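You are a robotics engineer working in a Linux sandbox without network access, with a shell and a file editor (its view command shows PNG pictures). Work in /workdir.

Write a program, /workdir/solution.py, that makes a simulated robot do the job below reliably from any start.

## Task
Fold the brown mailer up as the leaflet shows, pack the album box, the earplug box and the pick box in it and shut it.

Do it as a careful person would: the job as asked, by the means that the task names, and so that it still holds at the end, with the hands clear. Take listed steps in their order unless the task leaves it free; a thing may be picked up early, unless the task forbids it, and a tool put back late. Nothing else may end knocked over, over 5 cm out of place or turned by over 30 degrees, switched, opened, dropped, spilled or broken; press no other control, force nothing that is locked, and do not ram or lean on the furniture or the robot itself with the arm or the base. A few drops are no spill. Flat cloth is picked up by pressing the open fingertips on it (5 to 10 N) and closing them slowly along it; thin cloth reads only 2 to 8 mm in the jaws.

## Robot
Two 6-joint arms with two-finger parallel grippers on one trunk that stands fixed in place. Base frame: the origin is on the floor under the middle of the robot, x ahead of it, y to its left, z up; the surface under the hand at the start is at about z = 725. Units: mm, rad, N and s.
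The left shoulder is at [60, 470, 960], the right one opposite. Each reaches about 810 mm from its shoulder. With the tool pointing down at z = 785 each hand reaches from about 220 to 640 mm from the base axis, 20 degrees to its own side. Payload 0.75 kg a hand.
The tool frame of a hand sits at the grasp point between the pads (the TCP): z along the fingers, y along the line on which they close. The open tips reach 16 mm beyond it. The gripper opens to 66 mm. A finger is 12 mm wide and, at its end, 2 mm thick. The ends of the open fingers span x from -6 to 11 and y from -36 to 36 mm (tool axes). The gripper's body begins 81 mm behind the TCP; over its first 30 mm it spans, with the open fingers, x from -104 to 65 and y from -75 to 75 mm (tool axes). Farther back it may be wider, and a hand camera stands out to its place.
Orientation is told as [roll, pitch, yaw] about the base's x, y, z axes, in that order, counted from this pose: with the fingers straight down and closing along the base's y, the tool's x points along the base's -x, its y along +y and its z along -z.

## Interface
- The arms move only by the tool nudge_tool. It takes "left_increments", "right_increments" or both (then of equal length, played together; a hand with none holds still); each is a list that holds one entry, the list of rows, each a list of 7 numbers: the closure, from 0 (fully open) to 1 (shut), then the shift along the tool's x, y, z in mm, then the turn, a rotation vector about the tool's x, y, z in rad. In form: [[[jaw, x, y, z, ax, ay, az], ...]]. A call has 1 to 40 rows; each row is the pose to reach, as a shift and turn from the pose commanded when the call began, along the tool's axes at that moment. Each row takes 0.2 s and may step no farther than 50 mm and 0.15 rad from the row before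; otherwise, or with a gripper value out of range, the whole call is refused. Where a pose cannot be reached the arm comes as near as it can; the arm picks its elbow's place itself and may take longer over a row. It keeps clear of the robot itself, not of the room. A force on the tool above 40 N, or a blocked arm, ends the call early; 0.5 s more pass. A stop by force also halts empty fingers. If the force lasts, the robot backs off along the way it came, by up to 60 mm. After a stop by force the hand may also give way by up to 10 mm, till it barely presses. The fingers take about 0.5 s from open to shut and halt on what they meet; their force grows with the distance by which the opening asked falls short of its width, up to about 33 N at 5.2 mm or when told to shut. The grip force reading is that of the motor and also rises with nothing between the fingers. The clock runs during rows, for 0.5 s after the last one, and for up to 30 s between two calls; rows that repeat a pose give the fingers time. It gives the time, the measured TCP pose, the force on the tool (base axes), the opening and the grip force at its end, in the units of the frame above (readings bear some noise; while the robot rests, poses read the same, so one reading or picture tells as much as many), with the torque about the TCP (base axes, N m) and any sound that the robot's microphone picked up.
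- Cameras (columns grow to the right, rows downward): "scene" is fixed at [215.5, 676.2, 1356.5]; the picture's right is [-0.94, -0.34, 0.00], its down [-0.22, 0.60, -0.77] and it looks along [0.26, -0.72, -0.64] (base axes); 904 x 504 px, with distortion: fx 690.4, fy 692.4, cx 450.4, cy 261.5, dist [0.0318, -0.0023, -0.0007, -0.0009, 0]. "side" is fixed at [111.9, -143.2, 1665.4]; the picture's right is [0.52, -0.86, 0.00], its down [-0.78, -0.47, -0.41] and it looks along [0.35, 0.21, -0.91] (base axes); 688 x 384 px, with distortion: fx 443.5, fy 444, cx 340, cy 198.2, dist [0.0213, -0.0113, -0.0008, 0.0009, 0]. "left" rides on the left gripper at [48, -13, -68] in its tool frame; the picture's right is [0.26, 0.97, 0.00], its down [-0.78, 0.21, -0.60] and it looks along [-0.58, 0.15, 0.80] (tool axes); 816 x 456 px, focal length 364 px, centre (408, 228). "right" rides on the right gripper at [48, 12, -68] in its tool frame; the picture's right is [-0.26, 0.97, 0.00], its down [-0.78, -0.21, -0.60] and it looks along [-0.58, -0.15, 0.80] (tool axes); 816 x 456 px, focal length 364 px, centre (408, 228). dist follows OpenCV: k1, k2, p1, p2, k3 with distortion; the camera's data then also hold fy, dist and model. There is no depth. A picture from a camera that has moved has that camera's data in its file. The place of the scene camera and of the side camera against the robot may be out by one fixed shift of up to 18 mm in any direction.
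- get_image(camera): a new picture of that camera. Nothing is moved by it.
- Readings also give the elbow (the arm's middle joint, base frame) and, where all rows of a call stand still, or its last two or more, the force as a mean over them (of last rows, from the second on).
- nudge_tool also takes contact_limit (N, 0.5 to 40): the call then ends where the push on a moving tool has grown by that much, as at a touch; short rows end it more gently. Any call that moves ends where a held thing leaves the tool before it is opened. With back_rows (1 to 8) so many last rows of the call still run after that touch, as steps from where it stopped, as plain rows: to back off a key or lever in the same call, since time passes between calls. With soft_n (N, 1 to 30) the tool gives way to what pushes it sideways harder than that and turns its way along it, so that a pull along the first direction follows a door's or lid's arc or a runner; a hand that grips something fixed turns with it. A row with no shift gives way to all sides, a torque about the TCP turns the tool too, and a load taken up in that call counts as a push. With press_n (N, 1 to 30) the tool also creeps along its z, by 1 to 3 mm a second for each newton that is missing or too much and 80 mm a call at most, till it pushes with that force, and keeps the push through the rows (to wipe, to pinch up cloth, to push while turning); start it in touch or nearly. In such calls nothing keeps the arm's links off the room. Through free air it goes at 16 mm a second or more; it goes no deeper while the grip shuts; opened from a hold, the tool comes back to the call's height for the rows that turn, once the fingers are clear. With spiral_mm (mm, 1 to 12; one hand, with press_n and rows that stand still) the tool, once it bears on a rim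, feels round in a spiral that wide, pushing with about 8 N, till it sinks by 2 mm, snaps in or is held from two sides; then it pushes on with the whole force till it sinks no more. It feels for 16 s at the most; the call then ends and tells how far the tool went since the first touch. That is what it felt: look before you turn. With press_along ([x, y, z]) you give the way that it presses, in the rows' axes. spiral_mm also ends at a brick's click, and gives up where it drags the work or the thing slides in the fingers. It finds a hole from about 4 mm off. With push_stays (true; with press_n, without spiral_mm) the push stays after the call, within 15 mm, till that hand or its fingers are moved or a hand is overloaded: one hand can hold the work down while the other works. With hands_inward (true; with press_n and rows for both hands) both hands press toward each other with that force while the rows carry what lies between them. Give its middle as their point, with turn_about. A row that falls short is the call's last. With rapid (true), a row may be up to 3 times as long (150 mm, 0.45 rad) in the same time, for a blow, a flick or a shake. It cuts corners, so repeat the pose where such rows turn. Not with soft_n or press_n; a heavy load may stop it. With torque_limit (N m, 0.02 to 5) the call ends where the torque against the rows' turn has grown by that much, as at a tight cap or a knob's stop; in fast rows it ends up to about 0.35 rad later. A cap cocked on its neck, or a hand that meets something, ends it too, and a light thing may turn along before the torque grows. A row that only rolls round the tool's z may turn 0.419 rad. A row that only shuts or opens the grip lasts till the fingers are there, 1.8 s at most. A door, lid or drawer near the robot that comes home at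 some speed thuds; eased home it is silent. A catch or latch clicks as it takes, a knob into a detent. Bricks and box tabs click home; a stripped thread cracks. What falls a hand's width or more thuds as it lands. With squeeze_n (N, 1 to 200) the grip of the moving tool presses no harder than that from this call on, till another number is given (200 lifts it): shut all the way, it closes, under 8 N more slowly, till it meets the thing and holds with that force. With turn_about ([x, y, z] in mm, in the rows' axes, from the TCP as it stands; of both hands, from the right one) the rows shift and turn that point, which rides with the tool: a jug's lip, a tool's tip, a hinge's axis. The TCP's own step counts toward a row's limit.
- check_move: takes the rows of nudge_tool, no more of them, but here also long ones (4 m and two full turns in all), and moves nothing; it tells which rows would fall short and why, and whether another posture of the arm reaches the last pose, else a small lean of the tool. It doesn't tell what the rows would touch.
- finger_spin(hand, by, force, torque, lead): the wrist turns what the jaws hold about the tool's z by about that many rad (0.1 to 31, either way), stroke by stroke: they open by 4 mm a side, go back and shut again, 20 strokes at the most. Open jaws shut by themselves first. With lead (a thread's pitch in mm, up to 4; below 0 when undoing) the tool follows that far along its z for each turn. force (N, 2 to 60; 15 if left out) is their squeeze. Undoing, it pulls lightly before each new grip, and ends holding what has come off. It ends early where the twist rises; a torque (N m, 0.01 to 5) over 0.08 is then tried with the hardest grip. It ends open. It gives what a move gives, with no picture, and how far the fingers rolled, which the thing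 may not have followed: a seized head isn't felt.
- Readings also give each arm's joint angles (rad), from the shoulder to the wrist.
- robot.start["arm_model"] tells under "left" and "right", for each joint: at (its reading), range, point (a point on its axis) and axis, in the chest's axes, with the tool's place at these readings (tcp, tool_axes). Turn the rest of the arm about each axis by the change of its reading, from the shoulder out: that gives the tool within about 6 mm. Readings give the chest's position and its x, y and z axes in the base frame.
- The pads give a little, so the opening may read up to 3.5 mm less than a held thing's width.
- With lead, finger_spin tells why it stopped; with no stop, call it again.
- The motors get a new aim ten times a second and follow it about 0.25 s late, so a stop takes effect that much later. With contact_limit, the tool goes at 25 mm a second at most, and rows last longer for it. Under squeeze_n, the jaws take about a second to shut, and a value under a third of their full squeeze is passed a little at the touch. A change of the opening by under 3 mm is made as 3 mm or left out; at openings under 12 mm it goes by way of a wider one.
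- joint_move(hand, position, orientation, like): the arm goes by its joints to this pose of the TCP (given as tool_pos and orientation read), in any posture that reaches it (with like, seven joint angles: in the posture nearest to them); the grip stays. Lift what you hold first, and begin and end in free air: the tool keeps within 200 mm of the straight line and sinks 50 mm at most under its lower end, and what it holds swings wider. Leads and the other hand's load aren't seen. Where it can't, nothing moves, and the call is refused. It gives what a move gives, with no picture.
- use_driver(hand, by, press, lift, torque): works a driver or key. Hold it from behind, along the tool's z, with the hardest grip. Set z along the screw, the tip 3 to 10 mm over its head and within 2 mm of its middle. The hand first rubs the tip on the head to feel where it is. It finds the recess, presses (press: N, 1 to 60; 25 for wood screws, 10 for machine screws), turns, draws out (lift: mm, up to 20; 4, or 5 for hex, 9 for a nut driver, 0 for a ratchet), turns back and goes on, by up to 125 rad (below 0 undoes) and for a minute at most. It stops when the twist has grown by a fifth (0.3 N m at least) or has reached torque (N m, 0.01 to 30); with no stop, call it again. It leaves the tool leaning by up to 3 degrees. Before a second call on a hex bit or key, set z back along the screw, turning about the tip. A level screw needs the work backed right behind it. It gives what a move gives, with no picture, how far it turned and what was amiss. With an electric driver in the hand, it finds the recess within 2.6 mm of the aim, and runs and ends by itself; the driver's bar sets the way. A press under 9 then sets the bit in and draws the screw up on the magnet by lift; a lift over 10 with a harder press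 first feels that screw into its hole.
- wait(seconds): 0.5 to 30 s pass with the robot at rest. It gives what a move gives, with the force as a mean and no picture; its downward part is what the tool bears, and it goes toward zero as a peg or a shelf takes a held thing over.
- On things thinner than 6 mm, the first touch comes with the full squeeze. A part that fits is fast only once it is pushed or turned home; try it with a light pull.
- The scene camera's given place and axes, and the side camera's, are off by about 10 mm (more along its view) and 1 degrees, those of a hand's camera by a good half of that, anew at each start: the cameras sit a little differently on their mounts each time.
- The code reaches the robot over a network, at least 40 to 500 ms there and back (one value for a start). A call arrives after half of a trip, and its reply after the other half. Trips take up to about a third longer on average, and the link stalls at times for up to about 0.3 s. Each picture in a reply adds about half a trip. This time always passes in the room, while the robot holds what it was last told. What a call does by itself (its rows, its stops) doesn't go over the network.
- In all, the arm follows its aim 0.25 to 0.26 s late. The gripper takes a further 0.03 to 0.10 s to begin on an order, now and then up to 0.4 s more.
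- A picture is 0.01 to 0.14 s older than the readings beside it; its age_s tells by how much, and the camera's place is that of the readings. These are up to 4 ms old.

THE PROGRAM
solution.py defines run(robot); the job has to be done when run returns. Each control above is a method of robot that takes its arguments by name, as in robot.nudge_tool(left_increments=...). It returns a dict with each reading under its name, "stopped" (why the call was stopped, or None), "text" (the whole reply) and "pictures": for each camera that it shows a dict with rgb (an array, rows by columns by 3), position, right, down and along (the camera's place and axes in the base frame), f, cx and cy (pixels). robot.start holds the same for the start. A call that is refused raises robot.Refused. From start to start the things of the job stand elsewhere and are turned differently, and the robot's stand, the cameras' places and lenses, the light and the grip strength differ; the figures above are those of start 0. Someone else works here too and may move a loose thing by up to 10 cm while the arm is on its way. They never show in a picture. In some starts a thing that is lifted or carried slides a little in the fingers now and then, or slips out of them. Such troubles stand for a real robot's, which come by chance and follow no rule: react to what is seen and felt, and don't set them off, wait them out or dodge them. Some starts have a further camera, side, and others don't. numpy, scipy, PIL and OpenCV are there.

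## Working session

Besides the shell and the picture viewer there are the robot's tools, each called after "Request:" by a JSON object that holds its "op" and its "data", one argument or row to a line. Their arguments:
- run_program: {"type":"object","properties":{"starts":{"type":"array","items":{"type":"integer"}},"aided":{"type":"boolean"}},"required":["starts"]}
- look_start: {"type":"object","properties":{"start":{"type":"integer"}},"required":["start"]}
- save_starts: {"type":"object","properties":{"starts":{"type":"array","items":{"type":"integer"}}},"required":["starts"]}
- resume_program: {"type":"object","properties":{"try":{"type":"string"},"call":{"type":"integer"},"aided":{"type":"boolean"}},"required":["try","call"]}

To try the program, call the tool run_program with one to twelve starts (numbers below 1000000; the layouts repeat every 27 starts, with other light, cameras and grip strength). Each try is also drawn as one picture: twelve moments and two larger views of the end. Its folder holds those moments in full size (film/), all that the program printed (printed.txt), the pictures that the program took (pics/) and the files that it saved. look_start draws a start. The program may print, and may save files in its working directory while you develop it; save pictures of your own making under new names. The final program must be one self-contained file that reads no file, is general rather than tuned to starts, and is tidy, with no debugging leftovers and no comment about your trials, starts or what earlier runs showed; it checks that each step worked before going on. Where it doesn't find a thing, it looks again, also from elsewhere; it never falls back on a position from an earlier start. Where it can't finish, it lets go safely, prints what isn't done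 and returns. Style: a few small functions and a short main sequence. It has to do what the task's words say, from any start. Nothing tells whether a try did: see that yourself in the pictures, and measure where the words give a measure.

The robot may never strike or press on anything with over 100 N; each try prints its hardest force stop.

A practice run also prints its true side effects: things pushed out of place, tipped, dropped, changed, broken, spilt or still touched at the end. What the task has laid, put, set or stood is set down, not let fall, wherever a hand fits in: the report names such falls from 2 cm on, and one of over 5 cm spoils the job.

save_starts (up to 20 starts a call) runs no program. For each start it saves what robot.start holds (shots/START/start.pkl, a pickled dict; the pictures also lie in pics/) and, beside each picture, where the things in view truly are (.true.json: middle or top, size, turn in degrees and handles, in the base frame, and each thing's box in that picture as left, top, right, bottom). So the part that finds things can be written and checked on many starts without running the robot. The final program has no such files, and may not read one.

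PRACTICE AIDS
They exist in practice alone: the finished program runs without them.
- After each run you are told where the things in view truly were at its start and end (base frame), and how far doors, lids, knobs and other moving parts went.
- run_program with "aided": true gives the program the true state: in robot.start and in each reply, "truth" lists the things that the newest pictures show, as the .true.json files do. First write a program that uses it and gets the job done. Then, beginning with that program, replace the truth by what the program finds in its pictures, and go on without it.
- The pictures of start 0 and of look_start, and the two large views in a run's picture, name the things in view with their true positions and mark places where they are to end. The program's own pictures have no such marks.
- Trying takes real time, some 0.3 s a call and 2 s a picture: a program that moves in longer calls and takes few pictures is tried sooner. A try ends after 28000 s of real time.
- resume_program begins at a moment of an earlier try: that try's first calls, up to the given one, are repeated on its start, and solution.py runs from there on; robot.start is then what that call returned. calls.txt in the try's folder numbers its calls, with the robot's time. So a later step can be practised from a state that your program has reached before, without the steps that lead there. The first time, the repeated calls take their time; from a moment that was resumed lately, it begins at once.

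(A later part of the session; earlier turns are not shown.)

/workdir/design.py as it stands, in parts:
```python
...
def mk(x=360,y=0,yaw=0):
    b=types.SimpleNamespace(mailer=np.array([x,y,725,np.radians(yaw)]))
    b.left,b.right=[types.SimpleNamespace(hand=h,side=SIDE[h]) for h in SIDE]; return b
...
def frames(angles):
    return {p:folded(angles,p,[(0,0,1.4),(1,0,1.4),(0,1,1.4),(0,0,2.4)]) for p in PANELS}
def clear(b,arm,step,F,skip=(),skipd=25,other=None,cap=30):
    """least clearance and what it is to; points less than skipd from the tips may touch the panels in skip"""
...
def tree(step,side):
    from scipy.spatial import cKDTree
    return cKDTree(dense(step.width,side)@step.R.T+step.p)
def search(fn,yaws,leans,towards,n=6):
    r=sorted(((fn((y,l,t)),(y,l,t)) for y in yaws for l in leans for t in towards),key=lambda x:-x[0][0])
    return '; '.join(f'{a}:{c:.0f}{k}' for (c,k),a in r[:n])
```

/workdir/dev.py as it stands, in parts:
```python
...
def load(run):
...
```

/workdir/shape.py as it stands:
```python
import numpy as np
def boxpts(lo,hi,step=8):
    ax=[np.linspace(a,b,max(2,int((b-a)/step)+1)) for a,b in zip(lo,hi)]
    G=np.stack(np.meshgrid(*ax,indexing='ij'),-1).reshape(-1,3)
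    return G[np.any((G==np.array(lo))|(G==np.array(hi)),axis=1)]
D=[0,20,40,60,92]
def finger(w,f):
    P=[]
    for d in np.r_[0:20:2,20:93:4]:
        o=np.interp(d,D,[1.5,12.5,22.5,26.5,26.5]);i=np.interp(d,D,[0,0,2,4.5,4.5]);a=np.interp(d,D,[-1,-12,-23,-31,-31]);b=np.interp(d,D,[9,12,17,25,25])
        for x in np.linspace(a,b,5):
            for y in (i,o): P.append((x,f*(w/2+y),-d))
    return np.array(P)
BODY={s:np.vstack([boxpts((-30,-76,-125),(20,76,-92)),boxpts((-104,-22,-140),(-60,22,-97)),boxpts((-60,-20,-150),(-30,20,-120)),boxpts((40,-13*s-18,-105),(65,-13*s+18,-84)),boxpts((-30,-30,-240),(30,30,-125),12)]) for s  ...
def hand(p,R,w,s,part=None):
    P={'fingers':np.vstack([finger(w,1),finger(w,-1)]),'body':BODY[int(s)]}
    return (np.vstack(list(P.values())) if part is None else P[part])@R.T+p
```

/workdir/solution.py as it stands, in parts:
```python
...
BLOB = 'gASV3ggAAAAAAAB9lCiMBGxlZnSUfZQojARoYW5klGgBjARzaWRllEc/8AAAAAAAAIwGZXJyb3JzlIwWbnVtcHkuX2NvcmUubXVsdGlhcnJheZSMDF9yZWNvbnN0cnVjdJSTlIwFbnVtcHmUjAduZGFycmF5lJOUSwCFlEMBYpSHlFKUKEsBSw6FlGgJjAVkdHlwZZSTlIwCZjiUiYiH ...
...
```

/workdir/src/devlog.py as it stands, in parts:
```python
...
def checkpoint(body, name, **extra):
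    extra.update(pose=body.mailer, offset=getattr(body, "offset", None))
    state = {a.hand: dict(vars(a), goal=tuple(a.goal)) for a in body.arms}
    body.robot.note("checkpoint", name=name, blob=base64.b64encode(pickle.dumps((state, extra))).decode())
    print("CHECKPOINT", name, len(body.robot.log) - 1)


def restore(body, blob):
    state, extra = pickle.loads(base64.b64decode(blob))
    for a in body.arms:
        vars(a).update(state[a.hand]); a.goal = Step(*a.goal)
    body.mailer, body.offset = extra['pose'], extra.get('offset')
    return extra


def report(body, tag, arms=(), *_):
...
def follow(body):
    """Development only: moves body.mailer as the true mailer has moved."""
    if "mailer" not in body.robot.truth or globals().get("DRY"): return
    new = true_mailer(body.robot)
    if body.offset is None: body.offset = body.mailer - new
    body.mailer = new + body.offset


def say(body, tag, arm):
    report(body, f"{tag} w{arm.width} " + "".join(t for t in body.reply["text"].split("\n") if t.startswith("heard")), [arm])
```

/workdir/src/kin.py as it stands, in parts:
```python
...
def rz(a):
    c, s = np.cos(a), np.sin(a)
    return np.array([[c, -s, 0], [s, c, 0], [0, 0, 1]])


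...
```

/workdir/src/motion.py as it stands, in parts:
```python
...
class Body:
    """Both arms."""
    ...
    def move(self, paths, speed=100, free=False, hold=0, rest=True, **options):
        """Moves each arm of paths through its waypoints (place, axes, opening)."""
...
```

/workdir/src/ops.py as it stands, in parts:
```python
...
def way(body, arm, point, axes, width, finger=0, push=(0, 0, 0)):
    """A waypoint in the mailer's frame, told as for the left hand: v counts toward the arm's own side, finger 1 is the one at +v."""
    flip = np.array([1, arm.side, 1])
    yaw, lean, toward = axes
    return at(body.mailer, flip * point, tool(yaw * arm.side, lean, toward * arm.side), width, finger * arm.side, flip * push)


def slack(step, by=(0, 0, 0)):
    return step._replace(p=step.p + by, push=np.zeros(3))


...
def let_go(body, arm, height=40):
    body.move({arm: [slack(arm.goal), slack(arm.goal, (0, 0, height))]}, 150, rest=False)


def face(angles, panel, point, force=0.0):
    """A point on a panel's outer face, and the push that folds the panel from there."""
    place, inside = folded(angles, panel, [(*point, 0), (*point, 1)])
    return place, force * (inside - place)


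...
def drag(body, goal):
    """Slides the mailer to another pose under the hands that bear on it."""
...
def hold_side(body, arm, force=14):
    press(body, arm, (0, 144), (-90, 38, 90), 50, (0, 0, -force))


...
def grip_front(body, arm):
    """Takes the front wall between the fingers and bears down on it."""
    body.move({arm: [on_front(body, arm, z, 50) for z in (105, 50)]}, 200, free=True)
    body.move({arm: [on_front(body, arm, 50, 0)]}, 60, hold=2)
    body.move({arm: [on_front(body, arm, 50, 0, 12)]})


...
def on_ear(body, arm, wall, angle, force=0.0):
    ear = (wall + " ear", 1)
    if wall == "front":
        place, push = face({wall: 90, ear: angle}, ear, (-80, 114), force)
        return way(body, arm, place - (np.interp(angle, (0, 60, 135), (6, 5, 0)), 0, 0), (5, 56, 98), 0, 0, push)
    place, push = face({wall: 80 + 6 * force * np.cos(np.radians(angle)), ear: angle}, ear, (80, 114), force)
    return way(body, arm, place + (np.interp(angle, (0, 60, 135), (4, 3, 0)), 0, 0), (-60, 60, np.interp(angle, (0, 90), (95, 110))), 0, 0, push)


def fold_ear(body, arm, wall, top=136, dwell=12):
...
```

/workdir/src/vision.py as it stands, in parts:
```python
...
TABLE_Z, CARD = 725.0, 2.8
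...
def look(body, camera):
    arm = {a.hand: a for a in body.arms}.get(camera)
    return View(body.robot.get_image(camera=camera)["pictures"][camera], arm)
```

```bash
cd /workdir && ls runs | tail -8 && cat > hist.py <<'EOF'
import pickle, sys
name = sys.argv[1]
for run in sys.argv[2:]:
    import glob
    d = glob.glob(f"runs/{run}_*")[0]
    log = pickle.load(open(d + "/log.pkl", "rb"))
    o = []
    for i, (n, k, r) in enumerate(log):
        for t in r.get("truth") or []:
            if t["name"].endswith(name) and "now" in t:
                tags = [x[1].get("tag_") for x in r.get("notes", []) if x[0] == "report"]
                o.append(f"{i}{'(' + tags[0] + ')' if tags else ''}:{t['now']:.1f}")
    print(run, " ".join(o))
EOF
python3 hist.py "back wall" 022 023 027 028; cat design.py; cat build.py dry.py
```

```text
021_start21
022_start21
023_start21
024_start21
025_start21
026_start21
027_start21
028_start21
022 7:78.6 8:78.6 9:78.5 10(gripped):78.5 11:78.5 12:78.5 13(front ear 64):77.9 14(front ear 140):77.8 15(free):77.7 16:77.7 17(back ear 64):92.7 18(back ear 140):91.7 19(free):78.7 20:78.7
023 0:78.5 1:78.5 2:78.5 3:76.4 4:76.4 5:76.4 6(back ear 62):87.6 7(back ear 136):61.0 8(free):60.8 9:60.8 10(front ear 62):60.8 11(front ear 136):60.8 12(free):60.8 13:60.8 14(lifted):61.3 15:61.3 16(under):61.8 17(side 49):61.8 18(side 88):61.8 19:61.8 20(free):61.8 21:61.8 22(roll (90, 12)):61.8 23:61.8 24(roll (90, 60)):61.8 25:61.8 26(roll (90, 105)):61.8 27:61.8 28(roll (90, 150)):61.8 29:61.8 30(roll (90, 178)):61.8 31:61.8
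027 0:61.8 1:61.8 2(squeezed):61.8 3(eased):61.8 4(slid up):61.8 5(slid down 3):61.8 6(slid up):61.9 7:61.9 8(slid down 8):61.9 9(open):61.9
028 0:61.9 1(off):61.9 2:61.9 3(lid pushed):74.0 4(lid free):73.7 5:73.6 6(left front):73.6 8:73.6 9:73.5 10:73.5 13(back ear 136):73.3 17(front ear 136):73.3 19:73.3 20(lifted):73.3 21:73.3 22(under):73.3 23(side 49):73.3 24(side 88):73.3 25:73.3 26:73.3 28(rolled 150):73.1 35:73.1 36(lid pushed):73.9 37(lid free):73.8 38:73.7
from dev import *
import shape, types
ns=lib(); globals().update({k:v for k,v in ns.items() if not k.startswith('__') and k not in('load','run')})
def mk(x=360,y=0,yaw=0):
    b=types.SimpleNamespace(mailer=np.array([x,y,725,np.radians(yaw)]))
    b.left,b.right=[types.SimpleNamespace(hand=h,side=SIDE[h]) for h in SIDE]; return b
def pname(p): return p if isinstance(p,str) else 'LR'[p[1]<0]+p[0].replace(' ','')
def poly_dist(P,poly):
    a=poly;b=np.roll(poly,-1,0);d=b-a
    t=np.clip(((P[:,None]-a)*d).sum(2)/np.maximum((d*d).sum(1),1e-9),0,1); dist=np.linalg.norm(P[:,None]-a-t[...,None]*d,axis=2).min(1)
    inside=np.array([cv2.pointPolygonTest(poly.astype(np.float32),(float(x),float(y)),False)>0 for x,y in P]) if len(P) else np.zeros(0,bool)
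    return np.where(inside,0,dist)
def gaps(b,arm,step,angles,limit=12,other=None):
    out={}
    for part in ('fingers','body'):
        X=shape.hand(step.p,step.R,step.width,arm.side,part); Y=(X-b.mailer[:3])@rz(b.mailer[3])
        for p in PANELS:
            O=folded(angles,p,[(0,0,1.4),(1,0,1.4),(0,1,1.4),(0,0,2.4)]); Z=(Y-O[0])@(O[1:]-O[0]).T
            Z=Z[abs(Z[:,2])<limit+2]
            if len(Z):
                pd=poly_dist(Z[:,:2],PANELS[p][3].astype(float)); d=np.hypot(pd,Z[:,2]).min()-1.4
                ins=Z[pd==0,2]
                if len(ins) and ins.min()<0<ins.max() and d<3: d=-min(-ins.min(),ins.max())
                if d<limit: out[part[0]+':'+pname(p)]=round(d)
        d=np.linalg.norm(np.c_[np.maximum(X[:,0]-180,0),np.maximum(X[:,2]-833,0)],axis=1).min()
        if d<20: out[part[0]+':platform']=round(d)
        if part=='body' and X[:,2].min()-725<limit: out['b:table']=round(X[:,2].min()-725)
    q=ik(arm.hand,step.p-16*step.R[:,2],step.R); w=np.linalg.norm(step.p-216*step.R[:,2]-shoulder(arm.hand))
    if w>580: out['reach']=round(605-w)
    m=np.degrees(np.minimum(q-JOINT_RANGE[:,0],JOINT_RANGE[:,1]-q))
    for j in np.flatnonzero(m<8): out[f'j{j}']=round(m[j])
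    if q[4]<0.15: out['straight']=round(np.degrees(q[4]))
    if other:
        from scipy.spatial import cKDTree
        d=cKDTree(shape.hand(step.p,step.R,step.width,arm.side)).query(shape.hand(other.p,other.R,other.width,-arm.side))[0].min()
        if d<35: out['hand']=round(d)
    return ' '.join(f'{k}={v}' for k,v in out.items())


def _grid(p):
    poly=PANELS[p][3].astype(np.float32); lo=poly.min(0)-40; hi=poly.max(0)+40
    m=np.full((int(hi[1]-lo[1]),int(hi[0]-lo[0])),255,np.uint8); cv2.fillPoly(m,[np.round(poly-lo).astype(np.int32)],0)
    return lo,cv2.distanceTransform(m,cv2.DIST_L2,5)
GRID={p:_grid(p) for p in PANELS}
_hand={}
def dense(w,s):
    k=(round(w),s)
    if k not in _hand:
        F=np.vstack([shape.finger(w,1),shape.finger(w,-1)])
        B=np.vstack([shape.boxpts((-30,-76,-125),(20,76,-92),6),shape.boxpts((-104,-22,-140),(-60,22,-97),6),shape.boxpts((-60,-20,-150),(-30,20,-120),6),shape.boxpts((40,-13*s-18,-105),(65,-13*s+18,-84),6),shape.boxpts((-30,-30,-260),(30,30,-125),8)])
        _hand[k]=np.vstack([F,B])
    return _hand[k]
def frames(angles):
    return {p:folded(angles,p,[(0,0,1.4),(1,0,1.4),(0,1,1.4),(0,0,2.4)]) for p in PANELS}
def clear(b,arm,step,F,skip=(),skipd=25,other=None,cap=30):
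    """least clearance and what it is to; points less than skipd from the tips may touch the panels in skip"""
    H=dense(step.width,arm.side); X=H@step.R.T+step.p; Y=(X-b.mailer[:3])@rz(b.mailer[3]); far=-H[:,2]>skipd; out={}
    for p,O in F.items():
        Z=((Y[far] if p in skip else Y)-O[0])@(O[1:]-O[0]).T; lo,G=GRID[p]; I=(Z[:,:2]-lo).round().astype(int)
        ok=(abs(Z[:,2])<cap)&(I>=0).all(1)&(I[:,0]<G.shape[1])&(I[:,1]<G.shape[0])
        if ok.any():
            pd=G[I[ok,1],I[ok,0]]; z=Z[ok,2]; d=np.hypot(pd,z).min()-1.4
            if d<2.5:
                near=abs(z)<4
                if (near&(pd==0)).any():
                    m=np.zeros(G.shape,np.uint8); inner=cv2.distanceTransform((G==0).astype(np.uint8),cv2.DIST_L2,3); d=min(d,-inner[I[ok,1],I[ok,0]][near].max()*0.3)
            out[pname(p)]=d
    out['platform']=np.linalg.norm(np.c_[np.maximum(X[:,0]-180,0),np.maximum(X[:,2]-833,0)],axis=1).min()-5
    out['table']=X[far,2].min()-725
    q=ik(arm.hand,step.p-16*step.R[:,2],step.R); out['reach']=(605-np.linalg.norm(step.p-216*step.R[:,2]-shoulder(arm.hand)))-8
    m=np.degrees(np.minimum(q-JOINT_RANGE[:,0],JOINT_RANGE[:,1]-q)); out[f'j{m.argmin()}']=m.min()*3; out['straight']=np.degrees(q[4])*1.5-8
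    if other is not None: out['hand']=other.query(X[::3],distance_upper_bound=60)[0].min()-10
    k=min(out,key=out.get); return out[k],k
def tree(step,side):
    from scipy.spatial import cKDTree
    return cKDTree(dense(step.width,side)@step.R.T+step.p)
def search(fn,yaws,leans,towards,n=6):
    r=sorted(((fn((y,l,t)),(y,l,t)) for y in yaws for l in leans for t in towards),key=lambda x:-x[0][0])
    return '; '.join(f'{a}:{c:.0f}{k}' for (c,k),a in r[:n])
import sys,pickle,glob,re
# build.py exp.py [run checkpoint]
parts=['kin','motion','vision']+[p for p in ['model','common','ops'] if glob.glob(f'/workdir/src/{p}.py')]+['devlog']
src=''.join(open(f'/workdir/src/{p}.py').read() for p in parts)+open('/workdir/src/'+sys.argv[1]).read()
blob=None
if len(sys.argv)>2:
    d=glob.glob(f'/workdir/runs/{sys.argv[2]}*')[0];L=pickle.load(open(d+'/log.pkl','rb'))
    calls=[l.split() for l in open(d+'/calls.txt')]
    for i,(n,k,r) in enumerate(L):
        for tag,c in r.get('notes',[]):
            if tag=='checkpoint' and c['name']==sys.argv[3]: blob=c['blob'];at=i
    last=int(calls[-1][0]);print('try',d.split('/')[-1],'call',last-(len(L)-1-at),'(log',at,'of',len(L)-1,', calls',last,')')
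src+=f'\n\nBLOB = {blob!r}\nSTAGE = {(sys.argv[3] if blob else None)!r}\n'
open('/workdir/solution.py','w').write(src);compile(src,'solution.py','exec')
# dry run of solution.py on a kinematic stand-in: reach and clearance warnings
from dev import *
import shape, io, contextlib
from scipy.spatial import cKDTree
class Fake:
    class Refused(Exception): pass
    def __init__(s,start,sent=None):
        s.start={k:v for k,v in start.items()}; s.last=dict(start); s.n=0; s.t=0; s.warn={}
        s.sent=sent or {h:fk(h,joints_of(start,h)) for h in SIDE}; s.w={h:start[h+'_gripper_width'] for h in SIDE}
    def reply(s):
        r=dict(s.last); r['stopped']=None; r['text']=''; r['time']=s.t; r.pop('truth',None); r['pictures']={}
        for h in SIDE:
            q=ik(h,*s.sent[h]); k=-SIDE[h]; r[h+'_joint angles']=[k*q[0],q[1],0,q[2],k*q[3],q[4],k*q[5]]; r[h+'_gripper_width']=s.w[h]
        s.n+=1; return r
    def check(s,warn):
        P={}
        for h in SIDE:
            p,R=s.sent[h]; q=ik(h,p,R); w=np.linalg.norm(p-HAND*R[:,2]-shoulder(h))
            if w>585: warn[h+' reach']=min(warn.get(h+' reach',1e9),605-w)
            m=np.minimum(q-JOINT_RANGE[:,0],JOINT_RANGE[:,1]-q)
            for j in np.flatnonzero(m<0.1): warn[f'{h} j{j}']=min(warn.get(f'{h} j{j}',9),np.degrees(m[j]))
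            if q[4]<0.12: warn[h+' wrist straight']=min(warn.get(h+' wrist straight',99),np.degrees(q[4]))
            P[h]=X=shape.hand(p+16*R[:,2],R,s.w[h],SIDE[h])
            d=np.linalg.norm(np.c_[np.maximum(X[:,0]-180,0),np.maximum(X[:,2]-833,0)],axis=1).min()
            if d<20: warn[h+' platform']=min(warn.get(h+' platform',99),d)
            z=shape.hand(p+16*R[:,2],R,s.w[h],SIDE[h],'body')[:,2].min()-725
            if z<12: warn[h+' body-table']=min(warn.get(h+' body-table',99),z)
        d=cKDTree(P['left']).query(P['right'],distance_upper_bound=30)[0].min()
        if d<30: warn['hands']=min(warn.get('hands',99),d)
    def nudge_tool(s,left_increments=None,right_increments=None,**k):
        rows={h:r[0] for h,r in (('left',left_increments),('right',right_increments)) if r}; s0=dict(s.sent); warn={}
        for i in range(len(next(iter(rows.values())))):
            for h in rows:
                r=rows[h][i]; p,R=s0[h]; new=(p+R@r[1:4],R@rotmat(r[4:7]))
                if np.linalg.norm(new[0]-s.sent[h][0])>50 or np.linalg.norm(rotvec(s.sent[h][1].T@new[1]))>0.15: warn[h+' STEP']=i
                s.sent[h]=new; s.w[h]=66*(1-r[0])
            s.check(warn); s.t+=0.2
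        s.t+=0.8
        for k,v in warn.items(): s.warn.setdefault(k,[]).append((s.n+1,round(float(v))))
        return s.reply()
    def joint_move(s,hand,position,orientation,**k):
        s.sent[hand]=(np.array(position),ori2R(orientation)); s.t+=3; return s.reply()
    def wait(s,seconds): s.t+=seconds; return s.reply()
if __name__=='__main__':
    ns={}; exec(compile(open('solution.py').read(),'solution.py','exec'),ns)
    start=pickle.load(open(f'shots/{sys.argv[1] if len(sys.argv)>1 else 21}/start.pkl','rb')); sent=None
    if ns.get('BLOB'):
        import base64; st=pickle.loads(base64.b64decode(ns['BLOB']))[0]; sent={h:st[h]['sent'] for h in SIDE}
    f=Fake(start,sent); ns['look']=lambda *a,**k:None; ns['DRY']=True
    ns['report']=lambda body,tag,*a,**k: print(f.n,tag,end='; ') if os.environ.get('V') else 0
    ns['checkpoint']=lambda *a,**k:None
    ns['Logged'].save=lambda s:None
    ns['Arm'].aim=lambda s,q,*a:q
    ns['run'](f); print('\ntime',round(f.t),'calls',f.n)
    for k,v in f.warn.items(): print('!!',k,' '.join(f'{a}:{b}' for a,b in v)[:200])
```

```bash
cd /workdir && cat src/exp6.py src/exp7.py src/exp8.py src/exp9.py src/exp10.py; cat shape.py dev.py; cat runs/020_start21/printed.txt runs/021_start21/printed.txt | cut -c1-170
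```

```text
def main(robot):
    body = Body(robot); L, R = body.arms
    restore(body, BLOB); follow(body)
    press(body, R, (-10, 25), (-90, 25, 90), 46, (0, -1, -16))
    raise_wall(body, L, "back", 60)
    g = L.goal
    body.move({L: [slack(g), slack(g, (0, 50, 10)), slack(g, (-30, 80, 20))]}, 150); report(body, "back free")
    hold_side(body, L, 10)
    drag(body, np.array([368, 0, TABLE_Z, 0])); follow(body)
    let_go(body, R)
    press(body, R, (-80, 30), (-90, 25, 90), 46, (0, -4, -17))
    let_go(body, L)
    prise(body, L, -80, 124.7, 44.7, 55); report(body, "free")
    hold_side(body, L, 8)
    let_go(body, R); follow(body)
    press(body, R, (20, 30), (0, 16, 40), 0, (0, 0, -16))
    let_go(body, L)
    checkpoint(body, "fear")
    raise_wall(body, L, "front", 135)
    look(body, "scene")
    body.move({L: [under_wall(body, L, "front", a) for a in (120, 100, 85)]}, 80); report(body, "back off")
    body.move({L: [slack(L.goal, (0, 50, 10))]}, 100); report(body, "front free")
    checkpoint(body, "front")
    look(body, "scene")


def main(robot):
    body = Body(robot); L, R = body.arms
    restore(body, BLOB); follow(body)
    def on(a, f=2.6, r=55):
        place, push = face({"front": a}, "front", (-49 - r, 45), f)
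        return way(body, L, place, (0, 30, 100), 0, 0, push)
    body.move({L: [slack(L.goal, (-5, 0, 0))]}, 150, free=True); report(body, "start", [L])
    for top, dwell in ((135, 0), (135, 15), (150, 0)):
        body.move({L: [on(a, r=50) for a in np.linspace(50, top, 8)]}, 70); report(body, f"top {top}", [L])
        if dwell: body.take(robot.wait(seconds=dwell)); report(body, "dwell")
        body.move({L: [on(a, 0, 50) for a in np.linspace(top, 50, 6)]}, 90); report(body, "free")
    body.take(robot.wait(seconds=10)); report(body, "later")
    look(body, "scene")
    checkpoint(body, "over")


def main(robot):
    body = Body(robot); L, R = body.arms
    restore(body, BLOB); follow(body)
    body.move({L: [slack(L.goal, (0, 20, 60)), slack(L.goal, (30, 120, 70))]}, 200)
    hold_side(body, L, 8)
    let_go(body, R, 100)
    hold_side(body, R, 8)
    drag(body, np.array([362, 0, TABLE_Z, 0])); follow(body); report(body, "after")
    body.move({L: [L.goal._replace(push=np.array([0, 0, -16.0]))], R: [slack(R.goal), slack(R.goal, (0, 0, 40))]})
    s = behind_lid(body, R, 19, 52, 0)
    body.move({R: [slack(s, (-60, -120, 50)), slack(s, (0, -50, 0))]}, 200, free=True)
    body.move({R: [s]}, 80); report(body, "straddle", [R])
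    checkpoint(body, "straddle")
    for a, b in ((20, 60), (60, 100), (100, 130), (130, 145)):
        body.move({R: [behind_lid(body, R, x) for x in np.linspace(a, b, 5)[1:]]}, 110, rest=False); report(body, f"lid {b}", [R])
    look(body, "scene")
    body.move({R: [behind_lid(body, R, x, force=0) for x in np.linspace(145, 80, 6)[1:]]}, 150, rest=False); report(body, "back", [R])
    body.move({R: [slack(R.goal, (0, -60, 0))]}, 150); report(body, "free")
    look(body, "scene")
    checkpoint(body, "walls")


def main(robot):
    body = Body(robot); L, R = body.arms
    restore(body, BLOB); follow(body)
    s = behind_lid(body, R, 68, 52, 0)
    body.move({R: [slack(s, (0, -60, 0))]}, 150); body.move({R: [s]}, 100)
    body.move({R: [behind_lid(body, R, x) for x in np.linspace(68, 146, 8)[1:]]}, 130, rest=False); report(body, "top", [R])
    body.take(robot.wait(seconds=6)); report(body, "dwell")
    body.move({R: [behind_lid(body, R, x, force=0) for x in np.linspace(145, 80, 6)[1:]]}, 150, rest=False)
    body.move({R: [slack(R.goal, (0, -60, 0))]}, 150); report(body, "free")
    body.move({R: [slack(R.goal, (-130, -30, -30))]}, 200); follow(body)
    grip_front(body, R); report(body, "gripped", [R]); print(R.width)
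    let_go(body, L); follow(body)
    checkpoint(body, "gripped")
    fold_ear(body, L, "front")
    fold_ear(body, L, "back")
    look(body, "scene")
    checkpoint(body, "ears")


def main(robot):
    body = Body(robot); L, R = body.arms
    restore(body, BLOB); follow(body)
    body.move({R: [R.goal._replace(width=30.0, push=np.zeros(3))]}); body.move({R: [on_front(body, R, 50, 30)]}); body.move({R: [on_front(body, R, 50, 0)]}, hold=2); body.move({R: [on_front(body, R, 50, 0, 12)]})
    follow(body)
    fold_ear(body, L, "back")
    fold_ear(body, L, "front")
    follow(body)
    checkpoint(body, "ears")
    body.move({L: [slack(L.goal, (0, 70, 30))]}, 200)
    raise_side(body, L, R)
    look(body, "scene")
    body.move({L: [under_side(body, L, a) for a in (70, 45)] + [slack(under_side(body, L, 45), (0, 45, 0))]}, 150); report(body, "free")
    checkpoint(body, "side")
    s = rolling(body, L, 40, 0, 0)
    body.move({L: [slack(s, (0, 45, -5)), s]}, 150)
    for path in ([(50, 3), (70, 10), (90, 12)], [(90, 30), (90, 45), (90, 60)], [(90, 75), (90, 90), (90, 105)], [(90, 120), (90, 135), (90, 150)], [(90, 165), (90, 178)]):
        body.move({L: [rolling(body, L, *x) for x in path]}, 60, rest=False); report(body, f"roll {path[-1]}", [L]); print(L.width, body.reply.get("sound"), body.reply["text"][-100:] if "click" in body.reply["text"] else "")
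        look(body, "scene")
    checkpoint(body, "rolled")
import numpy as np
def boxpts(lo,hi,step=8):
    ax=[np.linspace(a,b,max(2,int((b-a)/step)+1)) for a,b in zip(lo,hi)]
    G=np.stack(np.meshgrid(*ax,indexing='ij'),-1).reshape(-1,3)
    return G[np.any((G==np.array(lo))|(G==np.array(hi)),axis=1)]
D=[0,20,40,60,92]
def finger(w,f):
    P=[]
    for d in np.r_[0:20:2,20:93:4]:
        o=np.interp(d,D,[1.5,12.5,22.5,26.5,26.5]);i=np.interp(d,D,[0,0,2,4.5,4.5]);a=np.interp(d,D,[-1,-12,-23,-31,-31]);b=np.interp(d,D,[9,12,17,25,25])
        for x in np.linspace(a,b,5):
            for y in (i,o): P.append((x,f*(w/2+y),-d))
    return np.array(P)
BODY={s:np.vstack([boxpts((-30,-76,-125),(20,76,-92)),boxpts((-104,-22,-140),(-60,22,-97)),boxpts((-60,-20,-150),(-30,20,-120)),boxpts((40,-13*s-18,-105),(65,-13*s+18,-84)),boxpts((-30,-30,-240),(30,30,-125),12)]) for s in (1,-1)}
def hand(p,R,w,s,part=None):
    P={'fingers':np.vstack([finger(w,1),finger(w,-1)]),'body':BODY[int(s)]}
    return (np.vstack(list(P.values())) if part is None else P[part])@R.T+p
import sys; sys.path.insert(0,'/workdir/src')
from kin import *
import pickle, glob, json, os
np.set_printoptions(precision=2,suppress=True,linewidth=200)
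def load(run):
    d=glob.glob(f'/workdir/runs/{run}*')[0]
    L=pickle.load(open(d+'/log.pkl','rb'))
    files=sorted(f for f in glob.glob(d+'/pics/*.png'))
    by={}
    for f in files: by.setdefault(f[:-4].split('_')[-1],[]).append(f)
    cnt={c:0 for c in by}; last={}
    for n,k,r in L:
        if 'left_tool_pos' in r: last=r
        for c,p in r.get('pictures',{}).items():
            if c in by and cnt[c]<len(by[c]):
                p['file']=by[c][cnt[c]]; cnt[c]+=1; p['reading']=last; p['truth']=r.get('truth'); p['name']=c
    return L
def pics(L,names=None):
    out=[]
    for i,(n,k,r) in enumerate(L):
        for c,p in r.get('pictures',{}).items():
            if 'file' in p and (names is None or c in names):
                p['rgb']=cv2.imread(p['file'])[:,:,::-1].copy(); p['call']=i; out.append(p)
    return out
def truth(r):
    return {t['name'].replace('brown mailer ','').replace('brown ',''):t for t in (r.get('truth') or [])}
def proj(p,X,R=None,c=None):
    R=np.array([p['right'],p['down'],p['along']]) if R is None else R
    c=p['position'] if c is None else c
    Y=(np.asarray(X,float)-c)@R.T
    x,y=Y[...,0]/Y[...,2],Y[...,1]/Y[...,2]
    if 'dist' in p:
        k1,k2,p1,p2,k3=p['dist']; r2=x*x+y*y; g=1+r2*(k1+r2*(k2+r2*k3))
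        x,y=x*g+2*p1*x*y+p2*(r2+2*x*x),y*g+p1*(r2+2*y*y)+2*p2*x*y
    return np.stack([p['f']*x+p['cx'],p.get('fy',p['f'])*y+p['cy']],-1)
def lib(*extra):
    ns={}
    parts=['kin','motion','vision']+[p for p in ['model','common','ops'] if glob.glob(f'/workdir/src/{p}.py')]+['devlog']+list(extra)
    exec(compile(''.join(open(f'/workdir/src/{p}.py').read() for p in parts),'lib','exec'),ns); return ns
def ckpt(L,name=None):
    import base64
    for n,k,r in L:
        for tag,c in r.get('notes',[]):
            if tag=='checkpoint' and (name is None or c['name']==name): return pickle.loads(base64.b64decode(c['blob']))
def arms_of(ns,L,state):
    A={h:ns['Arm'](h,L[0][2]) for h in SIDE}
    for h in A: vars(A[h]).update(state[h])
    return A
def view_of(ns,A,p):
    for a in A.values(): a.read(p['reading'])
    return ns['View'](p,A.get(p['name']))
def sent_of(L,state):
    S={h:state[h]['sent'] for h in SIDE};out=[]
    for n,k,r in L:
        for h in SIDE:
            if h+'_increments' in k:
                row=k[h+'_increments'][0][-1];p,R=S[h];S[h]=(p+R@row[1:4],R@rotmat(row[4:7]))
        out.append(dict(S))
    return out
1 start: l(-104,49,36) e(1,1,-1) | M377,3,-9 back=22 front=73 Lbe=23 Lfe=7
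2 top 135: l(-16,43,39) e(-2,-2,1) | M377,3,-9 back=22 front=138 Lbe=23 Lfe=-6 Ltop=4 Rfe=-6
3 free: | M377,3,-9 back=22 front=81 Lbe=23 Lfe=5 Ltop=4
4 top 135: l(-15,44,40) e(-0,-1,2) | M377,3,-9 back=22 front=138 Lbe=23 Lfe=-7 Ltop=4 Rfe=-7
5 dwell: | M377,3,-9 back=22 front=139 Lbe=23 Lfe=-9 Ltop=4 Rfe=-8
6 free: | M377,3,-9 back=22 front=83 Lbe=23 Ltop=4
7 top 150: l(-12,43,30) e(-6,-2,3) | M377,3,-9 back=22 front=148 Lbe=23 Lfe=-30 Ltop=4 Rfe=-28
8 free: | M377,3,-9 back=22 front=85 Lbe=23 Lfe=-4 Ltop=4 Rfe=-10
9 later: | M377,3,-9 back=22 front=85 Lbe=23 Lfe=-4 Ltop=4 Rfe=-10
CHECKPOINT over 10
7 dragged: l(-2,143,5) e(-2,-1,2) r(3,-145,5) e(3,-1,2) | M368,3,-1 front=85 Lbe=23 Lfe=-4 Ltop=4 Rfe=-10
10 settled: l(-5,144,5) e(-5,-0,2) r(4,-144,6) e(4,-0,3) | M368,3,-1 front=85 Lbe=23 Lfe=-4 Ltop=4 Rfe=-10
11 after: | M368,3,-1 front=85 Lbe=23 Lfe=-4 Ltop=4 Rfe=-10
14 straddle: r(216,-44,77) e(-0,-1,1) | M369,3,-1 front=85 Lbe=23 Lfe=-4 Ltop=3
CHECKPOINT straddle 14
15 lid 60: r(123,-47,167) e(-1,-0,-1) | M369,3,-1 t1 front=85 Lbe=23 Lfe=-4 Ltop=3 lid=6
16 lid 100: r(-1,-55,179) e(1,-2,-1) | M368,3,-1 t1 back=96 front=85 Lbe=23 Lfe=-4 Ltop=3 lid=7
17 lid 130: r(-85,-54,142) e(2,-1,1) | M368,3,-2 t3 front=85 Lbe=24 Lfe=-4 Lout=-11 Ltop=9 lid=22 Rfe=-10
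18 lid 145: r(-120,-53,106) e(0,0,-0) | M367,2,-2 front=85 Lbe=2 Lfe=-4 Lout=-2 Ltop=4 lid=20 Rfe=-10
20 back: r(62,-50,184) e(-1,-0,-1) | M367,2,-2 back=74 front=85 Lbe=12 Lfe=-4 lid=9
21 free: | M367,2,-2 back=67 front=85 Lbe=12 Lfe=-4 lid=8
CHECKPOINT walls 22
```

```bash
cd /workdir && cat > d1.py <<'EOF'
from design import *
b=mk(365); L,R=b.left,b.right
hs=way(b,L,(0,144,3),(-90,38,90),50); T=tree(hs,1)
for a,lid,uf,v in ((100,10,232,52),(115,20,232,45),(125,15,200,35),(135,8,165,20),(143,0,140,10),(152,-14,132,10)):
    ang={'front':85,'back':a,'lid':lid}; F=frames(ang)
    place,push=face(ang,'tuck' if uf>215 else 'lid',(uf,v))
    print(a,place.round(),search(lambda ax:clear(b,R,way(b,R,place,ax,0),F,('lid','tuck','back'),12,T),(-120,-90,-60,-30,0),(0,15,30,45,60),(30,60,90),7))
print('ears')
hs=way(b,R,(-50.5,36,50),(-90,33,90),0); T=tree(hs,-1)
for uf in (62,68):
  for e in (0,60,100,140):
    ang={'front':90,'back':85,'lid':8,('back ear',1):e}; F=frames(ang)
    place,push=face(ang,('back ear',1),(uf,114))
    print(uf,e,clear(b,L,way(b,L,place,(-60,60,np.interp(e,(0,90),(95,110))),0),F,(('back ear',1),),12,T),search(lambda ax:clear(b,L,way(b,L,place,ax,0),F,(('back ear',1),),12,T),(-90,-60,-30,0),(45,52,60),(95,110,125),4))
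EOF
python3 d1.py
```

```text
100 [ -0.  52. 177.] (-60, 60, 30):8tuck; (-30, 60, 30):8tuck; (-120, 60, 30):7tuck; (-30, 45, 30):7tuck; (-90, 60, 30):7tuck; (0, 60, 30):7tuck; (0, 45, 30):6tuck
115 [-59.  45. 146.] (-60, 45, 30):10tuck; (-30, 30, 30):10tuck; (-90, 45, 30):10tuck; (0, 45, 30):9tuck; (-120, 30, 30):9tuck; (-30, 45, 30):9tuck; (-120, 45, 30):9tuck
125 [-52.  35. 112.] (-90, 45, 30):10lid; (-30, 30, 30):10lid; (-60, 30, 30):10lid; (-120, 30, 30):10lid; (0, 45, 30):10lid; (-60, 45, 30):9lid; (0, 30, 30):9lid
135 [-36.  20.  80.] (-60, 30, 30):11lid; (-90, 45, 30):10lid; (-30, 30, 30):10lid; (-120, 30, 30):10lid; (-90, 30, 30):10lid; (0, 30, 30):10lid; (0, 45, 30):10lid
143 [-23.  10.  57.] (-60, 30, 30):11lid; (-90, 45, 30):10lid; (-30, 30, 30):10lid; (-120, 30, 30):10lid; (-90, 30, 30):10lid; (0, 30, 30):10lid; (0, 45, 30):10lid
152 [-22.  10.  44.] (-30, 30, 30):10lid; (-90, 45, 30):10lid; (-60, 45, 30):10lid; (-60, 30, 30):9lid; (0, 45, 30):9lid; (-120, 30, 30):9lid; (-120, 45, 30):9lid
ears
62 0 (np.float32(-2.292), 'Lbackear') (-30, 60, 125):-1Lbackear; (-30, 60, 95):-2Lbackear; (0, 52, 95):-2Lbackear; (0, 52, 110):-2Lbackear
62 60 (np.float64(-1.3895553977493293), 'Lbackear') (-60, 60, 110):-1Lbackear; (-60, 52, 110):-1Lbackear; (-30, 52, 95):-1Lbackear; (-30, 60, 110):-1Lbackear
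62 100 (np.float64(3.713096310486048), 'Linner') (0, 52, 110):5Lbackear; (0, 52, 95):4Lbackear; (-60, 60, 110):4Linner; (0, 52, 125):2Lfrontear
62 140 (np.float32(-6.5895004), 'Lbackear') (-90, 60, 110):-2Lwing; (-90, 52, 125):-4Lwing; (-90, 60, 125):-5Lfrontear; (-30, 60, 110):-5Lwing
68 0 (np.float32(-2.292), 'Lbackear') (-30, 60, 125):-1Lbackear; (0, 60, 95):-1Lbackear; (-90, 60, 95):-2Lbackear; (-60, 60, 110):-2Lbackear
68 60 (np.float64(-1.3895553977493351), 'Lbackear') (-30, 60, 95):3Lbackear; (-90, 60, 95):1Lbackear; (-60, 60, 110):-1Lbackear; (-90, 60, 110):-1Lbackear
68 100 (np.float64(4.090053110057875), 'Lbackear') (-90, 60, 95):5Lbackear; (0, 52, 110):5Lbackear; (0, 60, 125):5Linner; (-60, 60, 110):4Lbackear
68 140 (np.float32(-6.5895004), 'Lbackear') (-90, 60, 110):-3Lwing; (-90, 60, 125):-4Lfrontear; (-30, 52, 125):-5Lfrontear; (-30, 60, 110):-5Lbackear
```

```bash
cd /workdir && cat >> src/ops.py <<'EOF'


# back wall, lid, place of the fingertips on the flat blank, tool axes, push
BACK_PATH = [(12, 0, (232, 52), (-15, 60, 90), 0), (35, 3, (232, 52), (-35, 60, 90), 0.5), (60, 4, (232, 52), (-60, 60, 90), 0.7), (78, 6, (232, 52), (-78, 60, 90), 0.7),
             (95, 8, (232, 52), (-90, 60, 78), 0.7), (108, 15, (232, 48), (-90, 55, 45), 1), (120, 15, (205, 40), (-90, 45, 35), 1.3),
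             (132, 8, (165, 25), (-80, 36, 30), 2.2), (142, 0, (138, 15), (-70, 32, 30), 4), (151, -11, (130, 10), (-70, 30, 30), 6)]


def on_back(body, arm, back, lid, spot, axes, force):
    place, push = face({"back": back, "lid": lid}, "lid", spot, force)
    return way(body, arm, place, axes, 0, 0, push)


def fold_back(body, arm):
    path = [on_back(body, arm, *x) for x in BACK_PATH]
    out = rz(body.mailer[3]) @ (0, arm.side, 0)
    body.move({arm: [slack(path[0], 120 * out + (-60, 0, 70)), slack(path[0], 50 * out), path[0]]}, 200, free=True)
    body.move({arm: path[1:6]}, 120, rest=False); report(body, "108", [arm])
    body.move({arm: path[6:8]}, 80, rest=False); report(body, "132", [arm])
    body.move({arm: path[8:9]}, 60, rest=False); report(body, "142", [arm])
    body.move({arm: path[9:]}, 50, hold=15, rest=False); report(body, "151", [arm])
    back = [slack(on_back(body, arm, b - 6, l - 5, *x), 0) for b, l, *x in BACK_PATH[-2:2:-1]]
    body.move({arm: back + [slack(back[-1], 70 * out)]}, 150); report(body, "free")
EOF
sed -i 's/ear, (80, 114), force)/ear, (65, 114), force)/' src/ops.py
cat > src/exp13.py <<'EOF'


def main(robot):
    body = Body(robot); L, R = body.arms
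    restore(body, BLOB); follow(body)
    body.move({L: [slack(L.goal, (0, 20, 60)), slack(L.goal, (30, 120, 70))]}, 200)
    hold_side(body, L, 8)
    let_go(body, R, 100)
    hold_side(body, R, 8)
    drag(body, np.array([362, 0, TABLE_Z, 0])); follow(body)
    body.move({L: [L.goal._replace(push=np.array([0, 0, -16.0]))], R: [slack(R.goal), slack(R.goal, (0, 0, 40))]})
    checkpoint(body, "held")
    fold_back(body, R)
    checkpoint(body, "walls")
    body.move({R: [slack(R.goal, (-130, -30, -30))]}, 200); follow(body)
    grip_front(body, R); say(body, "gripped", R)
    let_go(body, L); follow(body)
    checkpoint(body, "gripped")
    fold_ear(body, L, "back")
    fold_ear(body, L, "front")
    look(body, "scene")
    checkpoint(body, "ears")
EOF
python3 build.py exp13.py 020 over && python3 dry.py
```

```text
try 020_start21 call 129 (log 10 of 10 , calls 129 )

time 97 calls 28
!! right j1 10:-4 11:-2
!! right reach 10:16
!! left body-table 21:10 22:11
```

```bash
cd /workdir && sed -i 's/\[(12, 0, (232, 52), (-15, 60, 90), 0)/[(16, 0, (228, 54), (-15, 55, 100), 0)/' src/ops.py && python3 build.py exp13.py 020 over && python3 dry.py
```

```text
try 020_start21 call 129 (log 10 of 10 , calls 129 )

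time 97 calls 28
!! left body-table 21:10 22:11
```

Request:
{"op": "resume_program", "data": {
  "try": "020_start21",
  "call": 129,
  "aided": true
}}

```text
start 21: the program ran to its end; ended at 461 s after 32 calls; force stops 0; side effects: mailer front is still touched; picture: runs/029_start21/film.png
truly, at the start (base frame, mm): brown mailer middle [347.0, 9.0, 726.0], turned -91.0 degrees; album box middle [275.0, 307.0, 733.0], turned 87.0 degrees; brown mailer inside top [351.0, 9.0, 728.0], turned -91.0 degrees; earplug box middle [574.0, -264.0, 733.0], turned 62.0 degrees; pick box middle [545.0, 206.0, 733.0], turned 86.0 degrees; brown mailer right outer wall middle [345.0, -110.0, 726.0], turned to -0.0 degrees (shut 90.0, open 0.0); brown mailer right wall top middle [344.0, -149.0, 726.0], turned to -0.0 degrees (shut 90.0, open 0.0); brown mailer right front ear middle [262.0, -90.0, 726.0], turned to -0.0 degrees (shut 90.0, open 0.0); brown mailer right back ear middle [428.0, -94.0, 726.0], turned to 0.0 degrees (shut 90.0, open 0.0); brown mailer right inner wall middle [343.0, -187.0, 726.0], turned to -0.0 degrees (shut 90.0, open 0.0); brown mailer front wall middle [263.0, 11.0, 726.0], turned to 0.0 degrees (shut 90.0, open 0.0); brown mailer back wall middle [432.0, 7.0, 726.0], turned to -0.0 degrees (shut 90.0, open 0.0); brown mailer right lid wing middle [511.0, -93.0, 726.0], turned to 0.0 degrees (shut 90.0, open 0.0); brown mailer left inner wall middle [352.0, 205.0, 726.0], turned to -0.0 degrees (shut 90.0, open 0.0); brown mailer lid middle [515.0, 5.0, 726.0], turned to -0.0 degrees (shut 90.0, open 0.0); brown mailer left wall top middle [351.0, 167.0, 726.0], turned to -0.0 degrees (shut 90.0, open 0.0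)
truly, at the end (base frame, mm): brown mailer middle [369.0, 2.0, 727.0], turned -92.0 degrees; album box middle [275.0, 307.0, 733.0], turned 87.0 degrees; brown mailer inside top [373.0, 2.0, 728.0], turned -92.0 degrees; earplug box middle [574.0, -264.0, 733.0], turned 62.0 degrees; pick box middle [545.0, 206.0, 733.0], turned 86.0 degrees; brown mailer front wall middle [320.0, 3.0, 762.0], turned to 89.4 degrees (shut 90.0, open 0.0); brown mailer right front ear middle [314.0, -98.0, 760.0], turned to -7.1 degrees (shut 90.0, open 0.0); brown mailer left wall top middle [374.0, 159.0, 727.0], turned to 3.9 degrees (shut 90.0, open 0.0); brown mailer left inner wall middle [375.0, 197.0, 729.0], turned to -0.3 degrees (shut 90.0, open 0.0); brown mailer left outer wall middle [373.0, 121.0, 727.0], turned to -0.0 degrees (shut 90.0, open 0.0); brown mailer left front ear middle [344.0, 84.0, 761.0], turned to 87.2 degrees (shut 90.0, open 0.0); brown mailer left back ear middle [422.0, 85.0, 766.0], turned to 77.0 degrees (shut 90.0, open 0.0); brown mailer right outer wall middle [365.0, -117.0, 727.0], turned to 0.0 degrees (shut 90.0, open 0.0); brown mailer left lid wing middle [443.0, 97.0, 828.0], turned to -0.8 degrees (shut 90.0, open 0.0); brown mailer back wall middle [438.0, -1.0, 756.0], turned to 56.1 degrees (shut 90.0, open 0.0); brown mailer lid middle [440.0, -1.0, 829.0], turned to 56.3 degrees (shut 90.0, open 0.0)
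truly, parts that move: brown mailer right outer wall turns from 90 (shut) to 0 (open) degrees: -0 at the start, -0.1 to 0.2 on the way, 0 at the end; brown mailer right wall top turns from 90 (shut) to 0 (open) degrees: -0 at the start, -0 to 1 on the way, 0.6 at the end; brown mailer right front ear turns from 90 (shut) to 0 (open) degrees: -0 at the start, -10.4 to -0 on the way, -7.1 at the end; brown mailer right back ear turns from 90 (shut) to 0 (open) degrees: 0 at the start, -1.3 to 0.1 on the way, -1.3 at the end; brown mailer right inner wall turns from 90 (shut) to 0 (open) degrees: -0 at the start, -0.1 to -0 on the way, -0.1 at the end; brown mailer front wall turns from 90 (shut) to 0 (open) degrees: 0 at the start, 0 to 135.1 on the way, 89.4 at the end; brown mailer back wall turns from 90 (shut) to 0 (open) degrees: -0 at the start, -0 to 113.3 on the way, 56.1 at the end; brown mailer right lid wing turns from 90 (shut) to 0 (open) degrees: 0 at the start, -2.2 to 0.1 on the way, -1.3 at the end
7 dragged: l(-2,143,5) e(-2,-2,2) r(4,-144,6) e(4,-0,3) | M369,3,-1 front=85 Lbe=23 Lfe=-4 Ltop=3 Rfe=-10
10 settled: l(-4,144,5) e(-4,-0,2) r(4,-145,6) e(4,-1,3) | M369,3,-1 front=85 Lbe=23 Lfe=-4 Ltop=3 Rfe=-10
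CHECKPOINT held 12
14 108: r(-31,-50,163) e(2,-2,-1) | M369,3,-1 t2 front=85 Lbe=23 Lfe=-4 Lout=-7 Ltop=6 lid=12 Rfe=-10
15 132: r(-39,-23,84) e(-7,2,-0) | M369,3,-1 t2 back=113 front=85 Lbe=22 Lfe=-4 Lout=-8 Ltop=7 lid=56
16 142: r(-16,-16,75) e(4,-1,18) | M369,3,-1 back=96 front=101 Lbe=21 Lfe=-4 Ltop=4 lid=83
17 151: r(-42,0,40) e(-22,10,-3) | M369,3,-1 back=96 front=135 Lbe=21 Lfe=-4 Ltop=4 lid=108 Rwing=-2
18 free: | M369,3,-1 front=85 Lbe=21 Lfe=-4 Ltop=4 lid=61
CHECKPOINT walls 18
22 gripped w2.1 : r(-50,-36,49) e(0,0,-1) | M369,3,-2 front=89 Lbe=21 Lfe=-4 Ltop=4 lid=61 Rfe=-7
CHECKPOINT gripped 23
25 back ear 62: l(19,93,21) e(-5,-4,1) | M369,3,-1 back=65 front=89 Lbe=81 Lfe=-4 Ltop=4 lid=56 Rfe=-7
26 back ear 136: l(31,56,25) e(-0,-1,1) | M369,2,-2 back=56 front=89 Lbe=138 Lfe=-4 Ltop=4 lid=56 Rfe=-7
27 free: | M369,2,-2 back=56 front=89 Lbe=77 Lfe=-4 Ltop=4 lid=56 Rfe=-7
29 front ear 62: l(-27,97,33) e(-2,-1,0) | M369,2,-2 back=56 front=89 Lbe=77 Lfe=67 Ltop=4 lid=56 Rfe=-7
30 front ear 136: l(-30,52,32) e(-5,-4,-0) | M369,2,-2 back=56 front=89 Lbe=77 Lfe=155 Ltop=4 lid=56 Rfe=-7
31 free: | M369,2,-2 back=56 front=89 Lbe=77 Lfe=87 Ltop=4 lid=56 Rfe=-7
CHECKPOINT ears 32
```

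```bash
cd /workdir && cat > d1.py <<'EOF'
from design import *
for x in (362,310):
  b=mk(x); L,R=b.left,b.right
  for a in (55,67,80,100):
    ang={'front':85 if x>350 else 0,'back':a,'lid':6}; F=frames(ang)
    for uf,v in ((108,70),(135,62)):
      place,push=face(ang,'lid' if uf>120 else 'back',(uf,v)); place=place+3*(place-face(ang,'back',(uf,v),1)[1]-place)*0
      n=-face(ang,'back',(uf,v),1)[1]
      print(x,a,uf,search(lambda ax:clear(b,R,way(b,R,place+6*n,ax,0),F,('lid','back'),12),(-120,-90,-60,-30,0,30,60,90),(52,60,68,76),(20,35,50,65,80),4))
EOF
python3 d1.py
```

```text
362 55 108 (60, 60, 50):-2Rwing; (-60, 68, 80):-2Rwing; (90, 52, 50):-2Rbackear; (-60, 76, 80):-3Rbackear
362 55 135 (-60, 76, 80):-3Rwing; (-60, 60, 65):-4Rwing; (90, 68, 65):-5Rwing; (90, 60, 65):-5Rwing
362 67 108 (-30, 76, 65):-1Rbackear; (30, 60, 50):-1Rwing; (-60, 76, 65):-2Rbackear; (0, 60, 50):-2Rwing
362 67 135 (0, 60, 50):3Rwing; (0, 52, 50):-1Rwing; (0, 76, 65):-1Rwing; (90, 68, 50):-2Rwing
362 80 108 (-30, 68, 50):4Rbackear; (-90, 68, 50):4Rbackear; (0, 68, 50):3Rbackear; (-90, 60, 50):3Rbackear
362 80 135 (60, 68, 50):5Rwing; (-30, 68, 50):5Rwing; (-30, 60, 50):5Rwing; (-120, 68, 50):4lid
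362 100 108 (-120, 52, 35):7Rbackear; (60, 52, 35):7Rbackear; (30, 52, 35):7Rbackear; (60, 52, 50):6Rwing
362 100 135 (30, 60, 35):8Rwing; (30, 52, 35):8Rwing; (-120, 52, 35):7Rwing; (-120, 60, 35):7Rwing
310 55 108 (60, 60, 50):-2Rwing; (0, 68, 50):-2Rwing; (-60, 68, 80):-2Rwing; (90, 52, 50):-2Rbackear
310 55 135 (0, 68, 50):2Rwing; (0, 76, 50):2j1; (-60, 76, 80):-3Rwing; (-60, 52, 35):-3Rwing
310 67 108 (-90, 76, 50):4Rbackear; (-90, 60, 35):4Rbackear; (90, 60, 35):4Rbackear; (0, 60, 35):3Rwing
310 67 135 (-90, 60, 35):5Rwing; (-30, 60, 35):5lid; (90, 60, 35):4Rwing; (-90, 76, 50):4Rwing
310 80 108 (60, 60, 35):6Rwing; (-120, 68, 35):6Rwing; (-30, 60, 35):5Rbackear; (-90, 60, 35):5Rbackear
310 80 135 (-120, 68, 35):7Rwing; (60, 68, 35):7Rwing; (60, 60, 35):7Rwing; (-120, 60, 35):6lid
310 100 108 (30, 52, 20):8Rwing; (-120, 52, 20):7Rbackear; (60, 52, 20):7Rbackear; (30, 60, 35):7Rbackear
310 100 135 (30, 52, 20):9Rwing; (30, 60, 20):9Rwing; (30, 68, 35):8Rwing; (30, 60, 35):8Rwing
```

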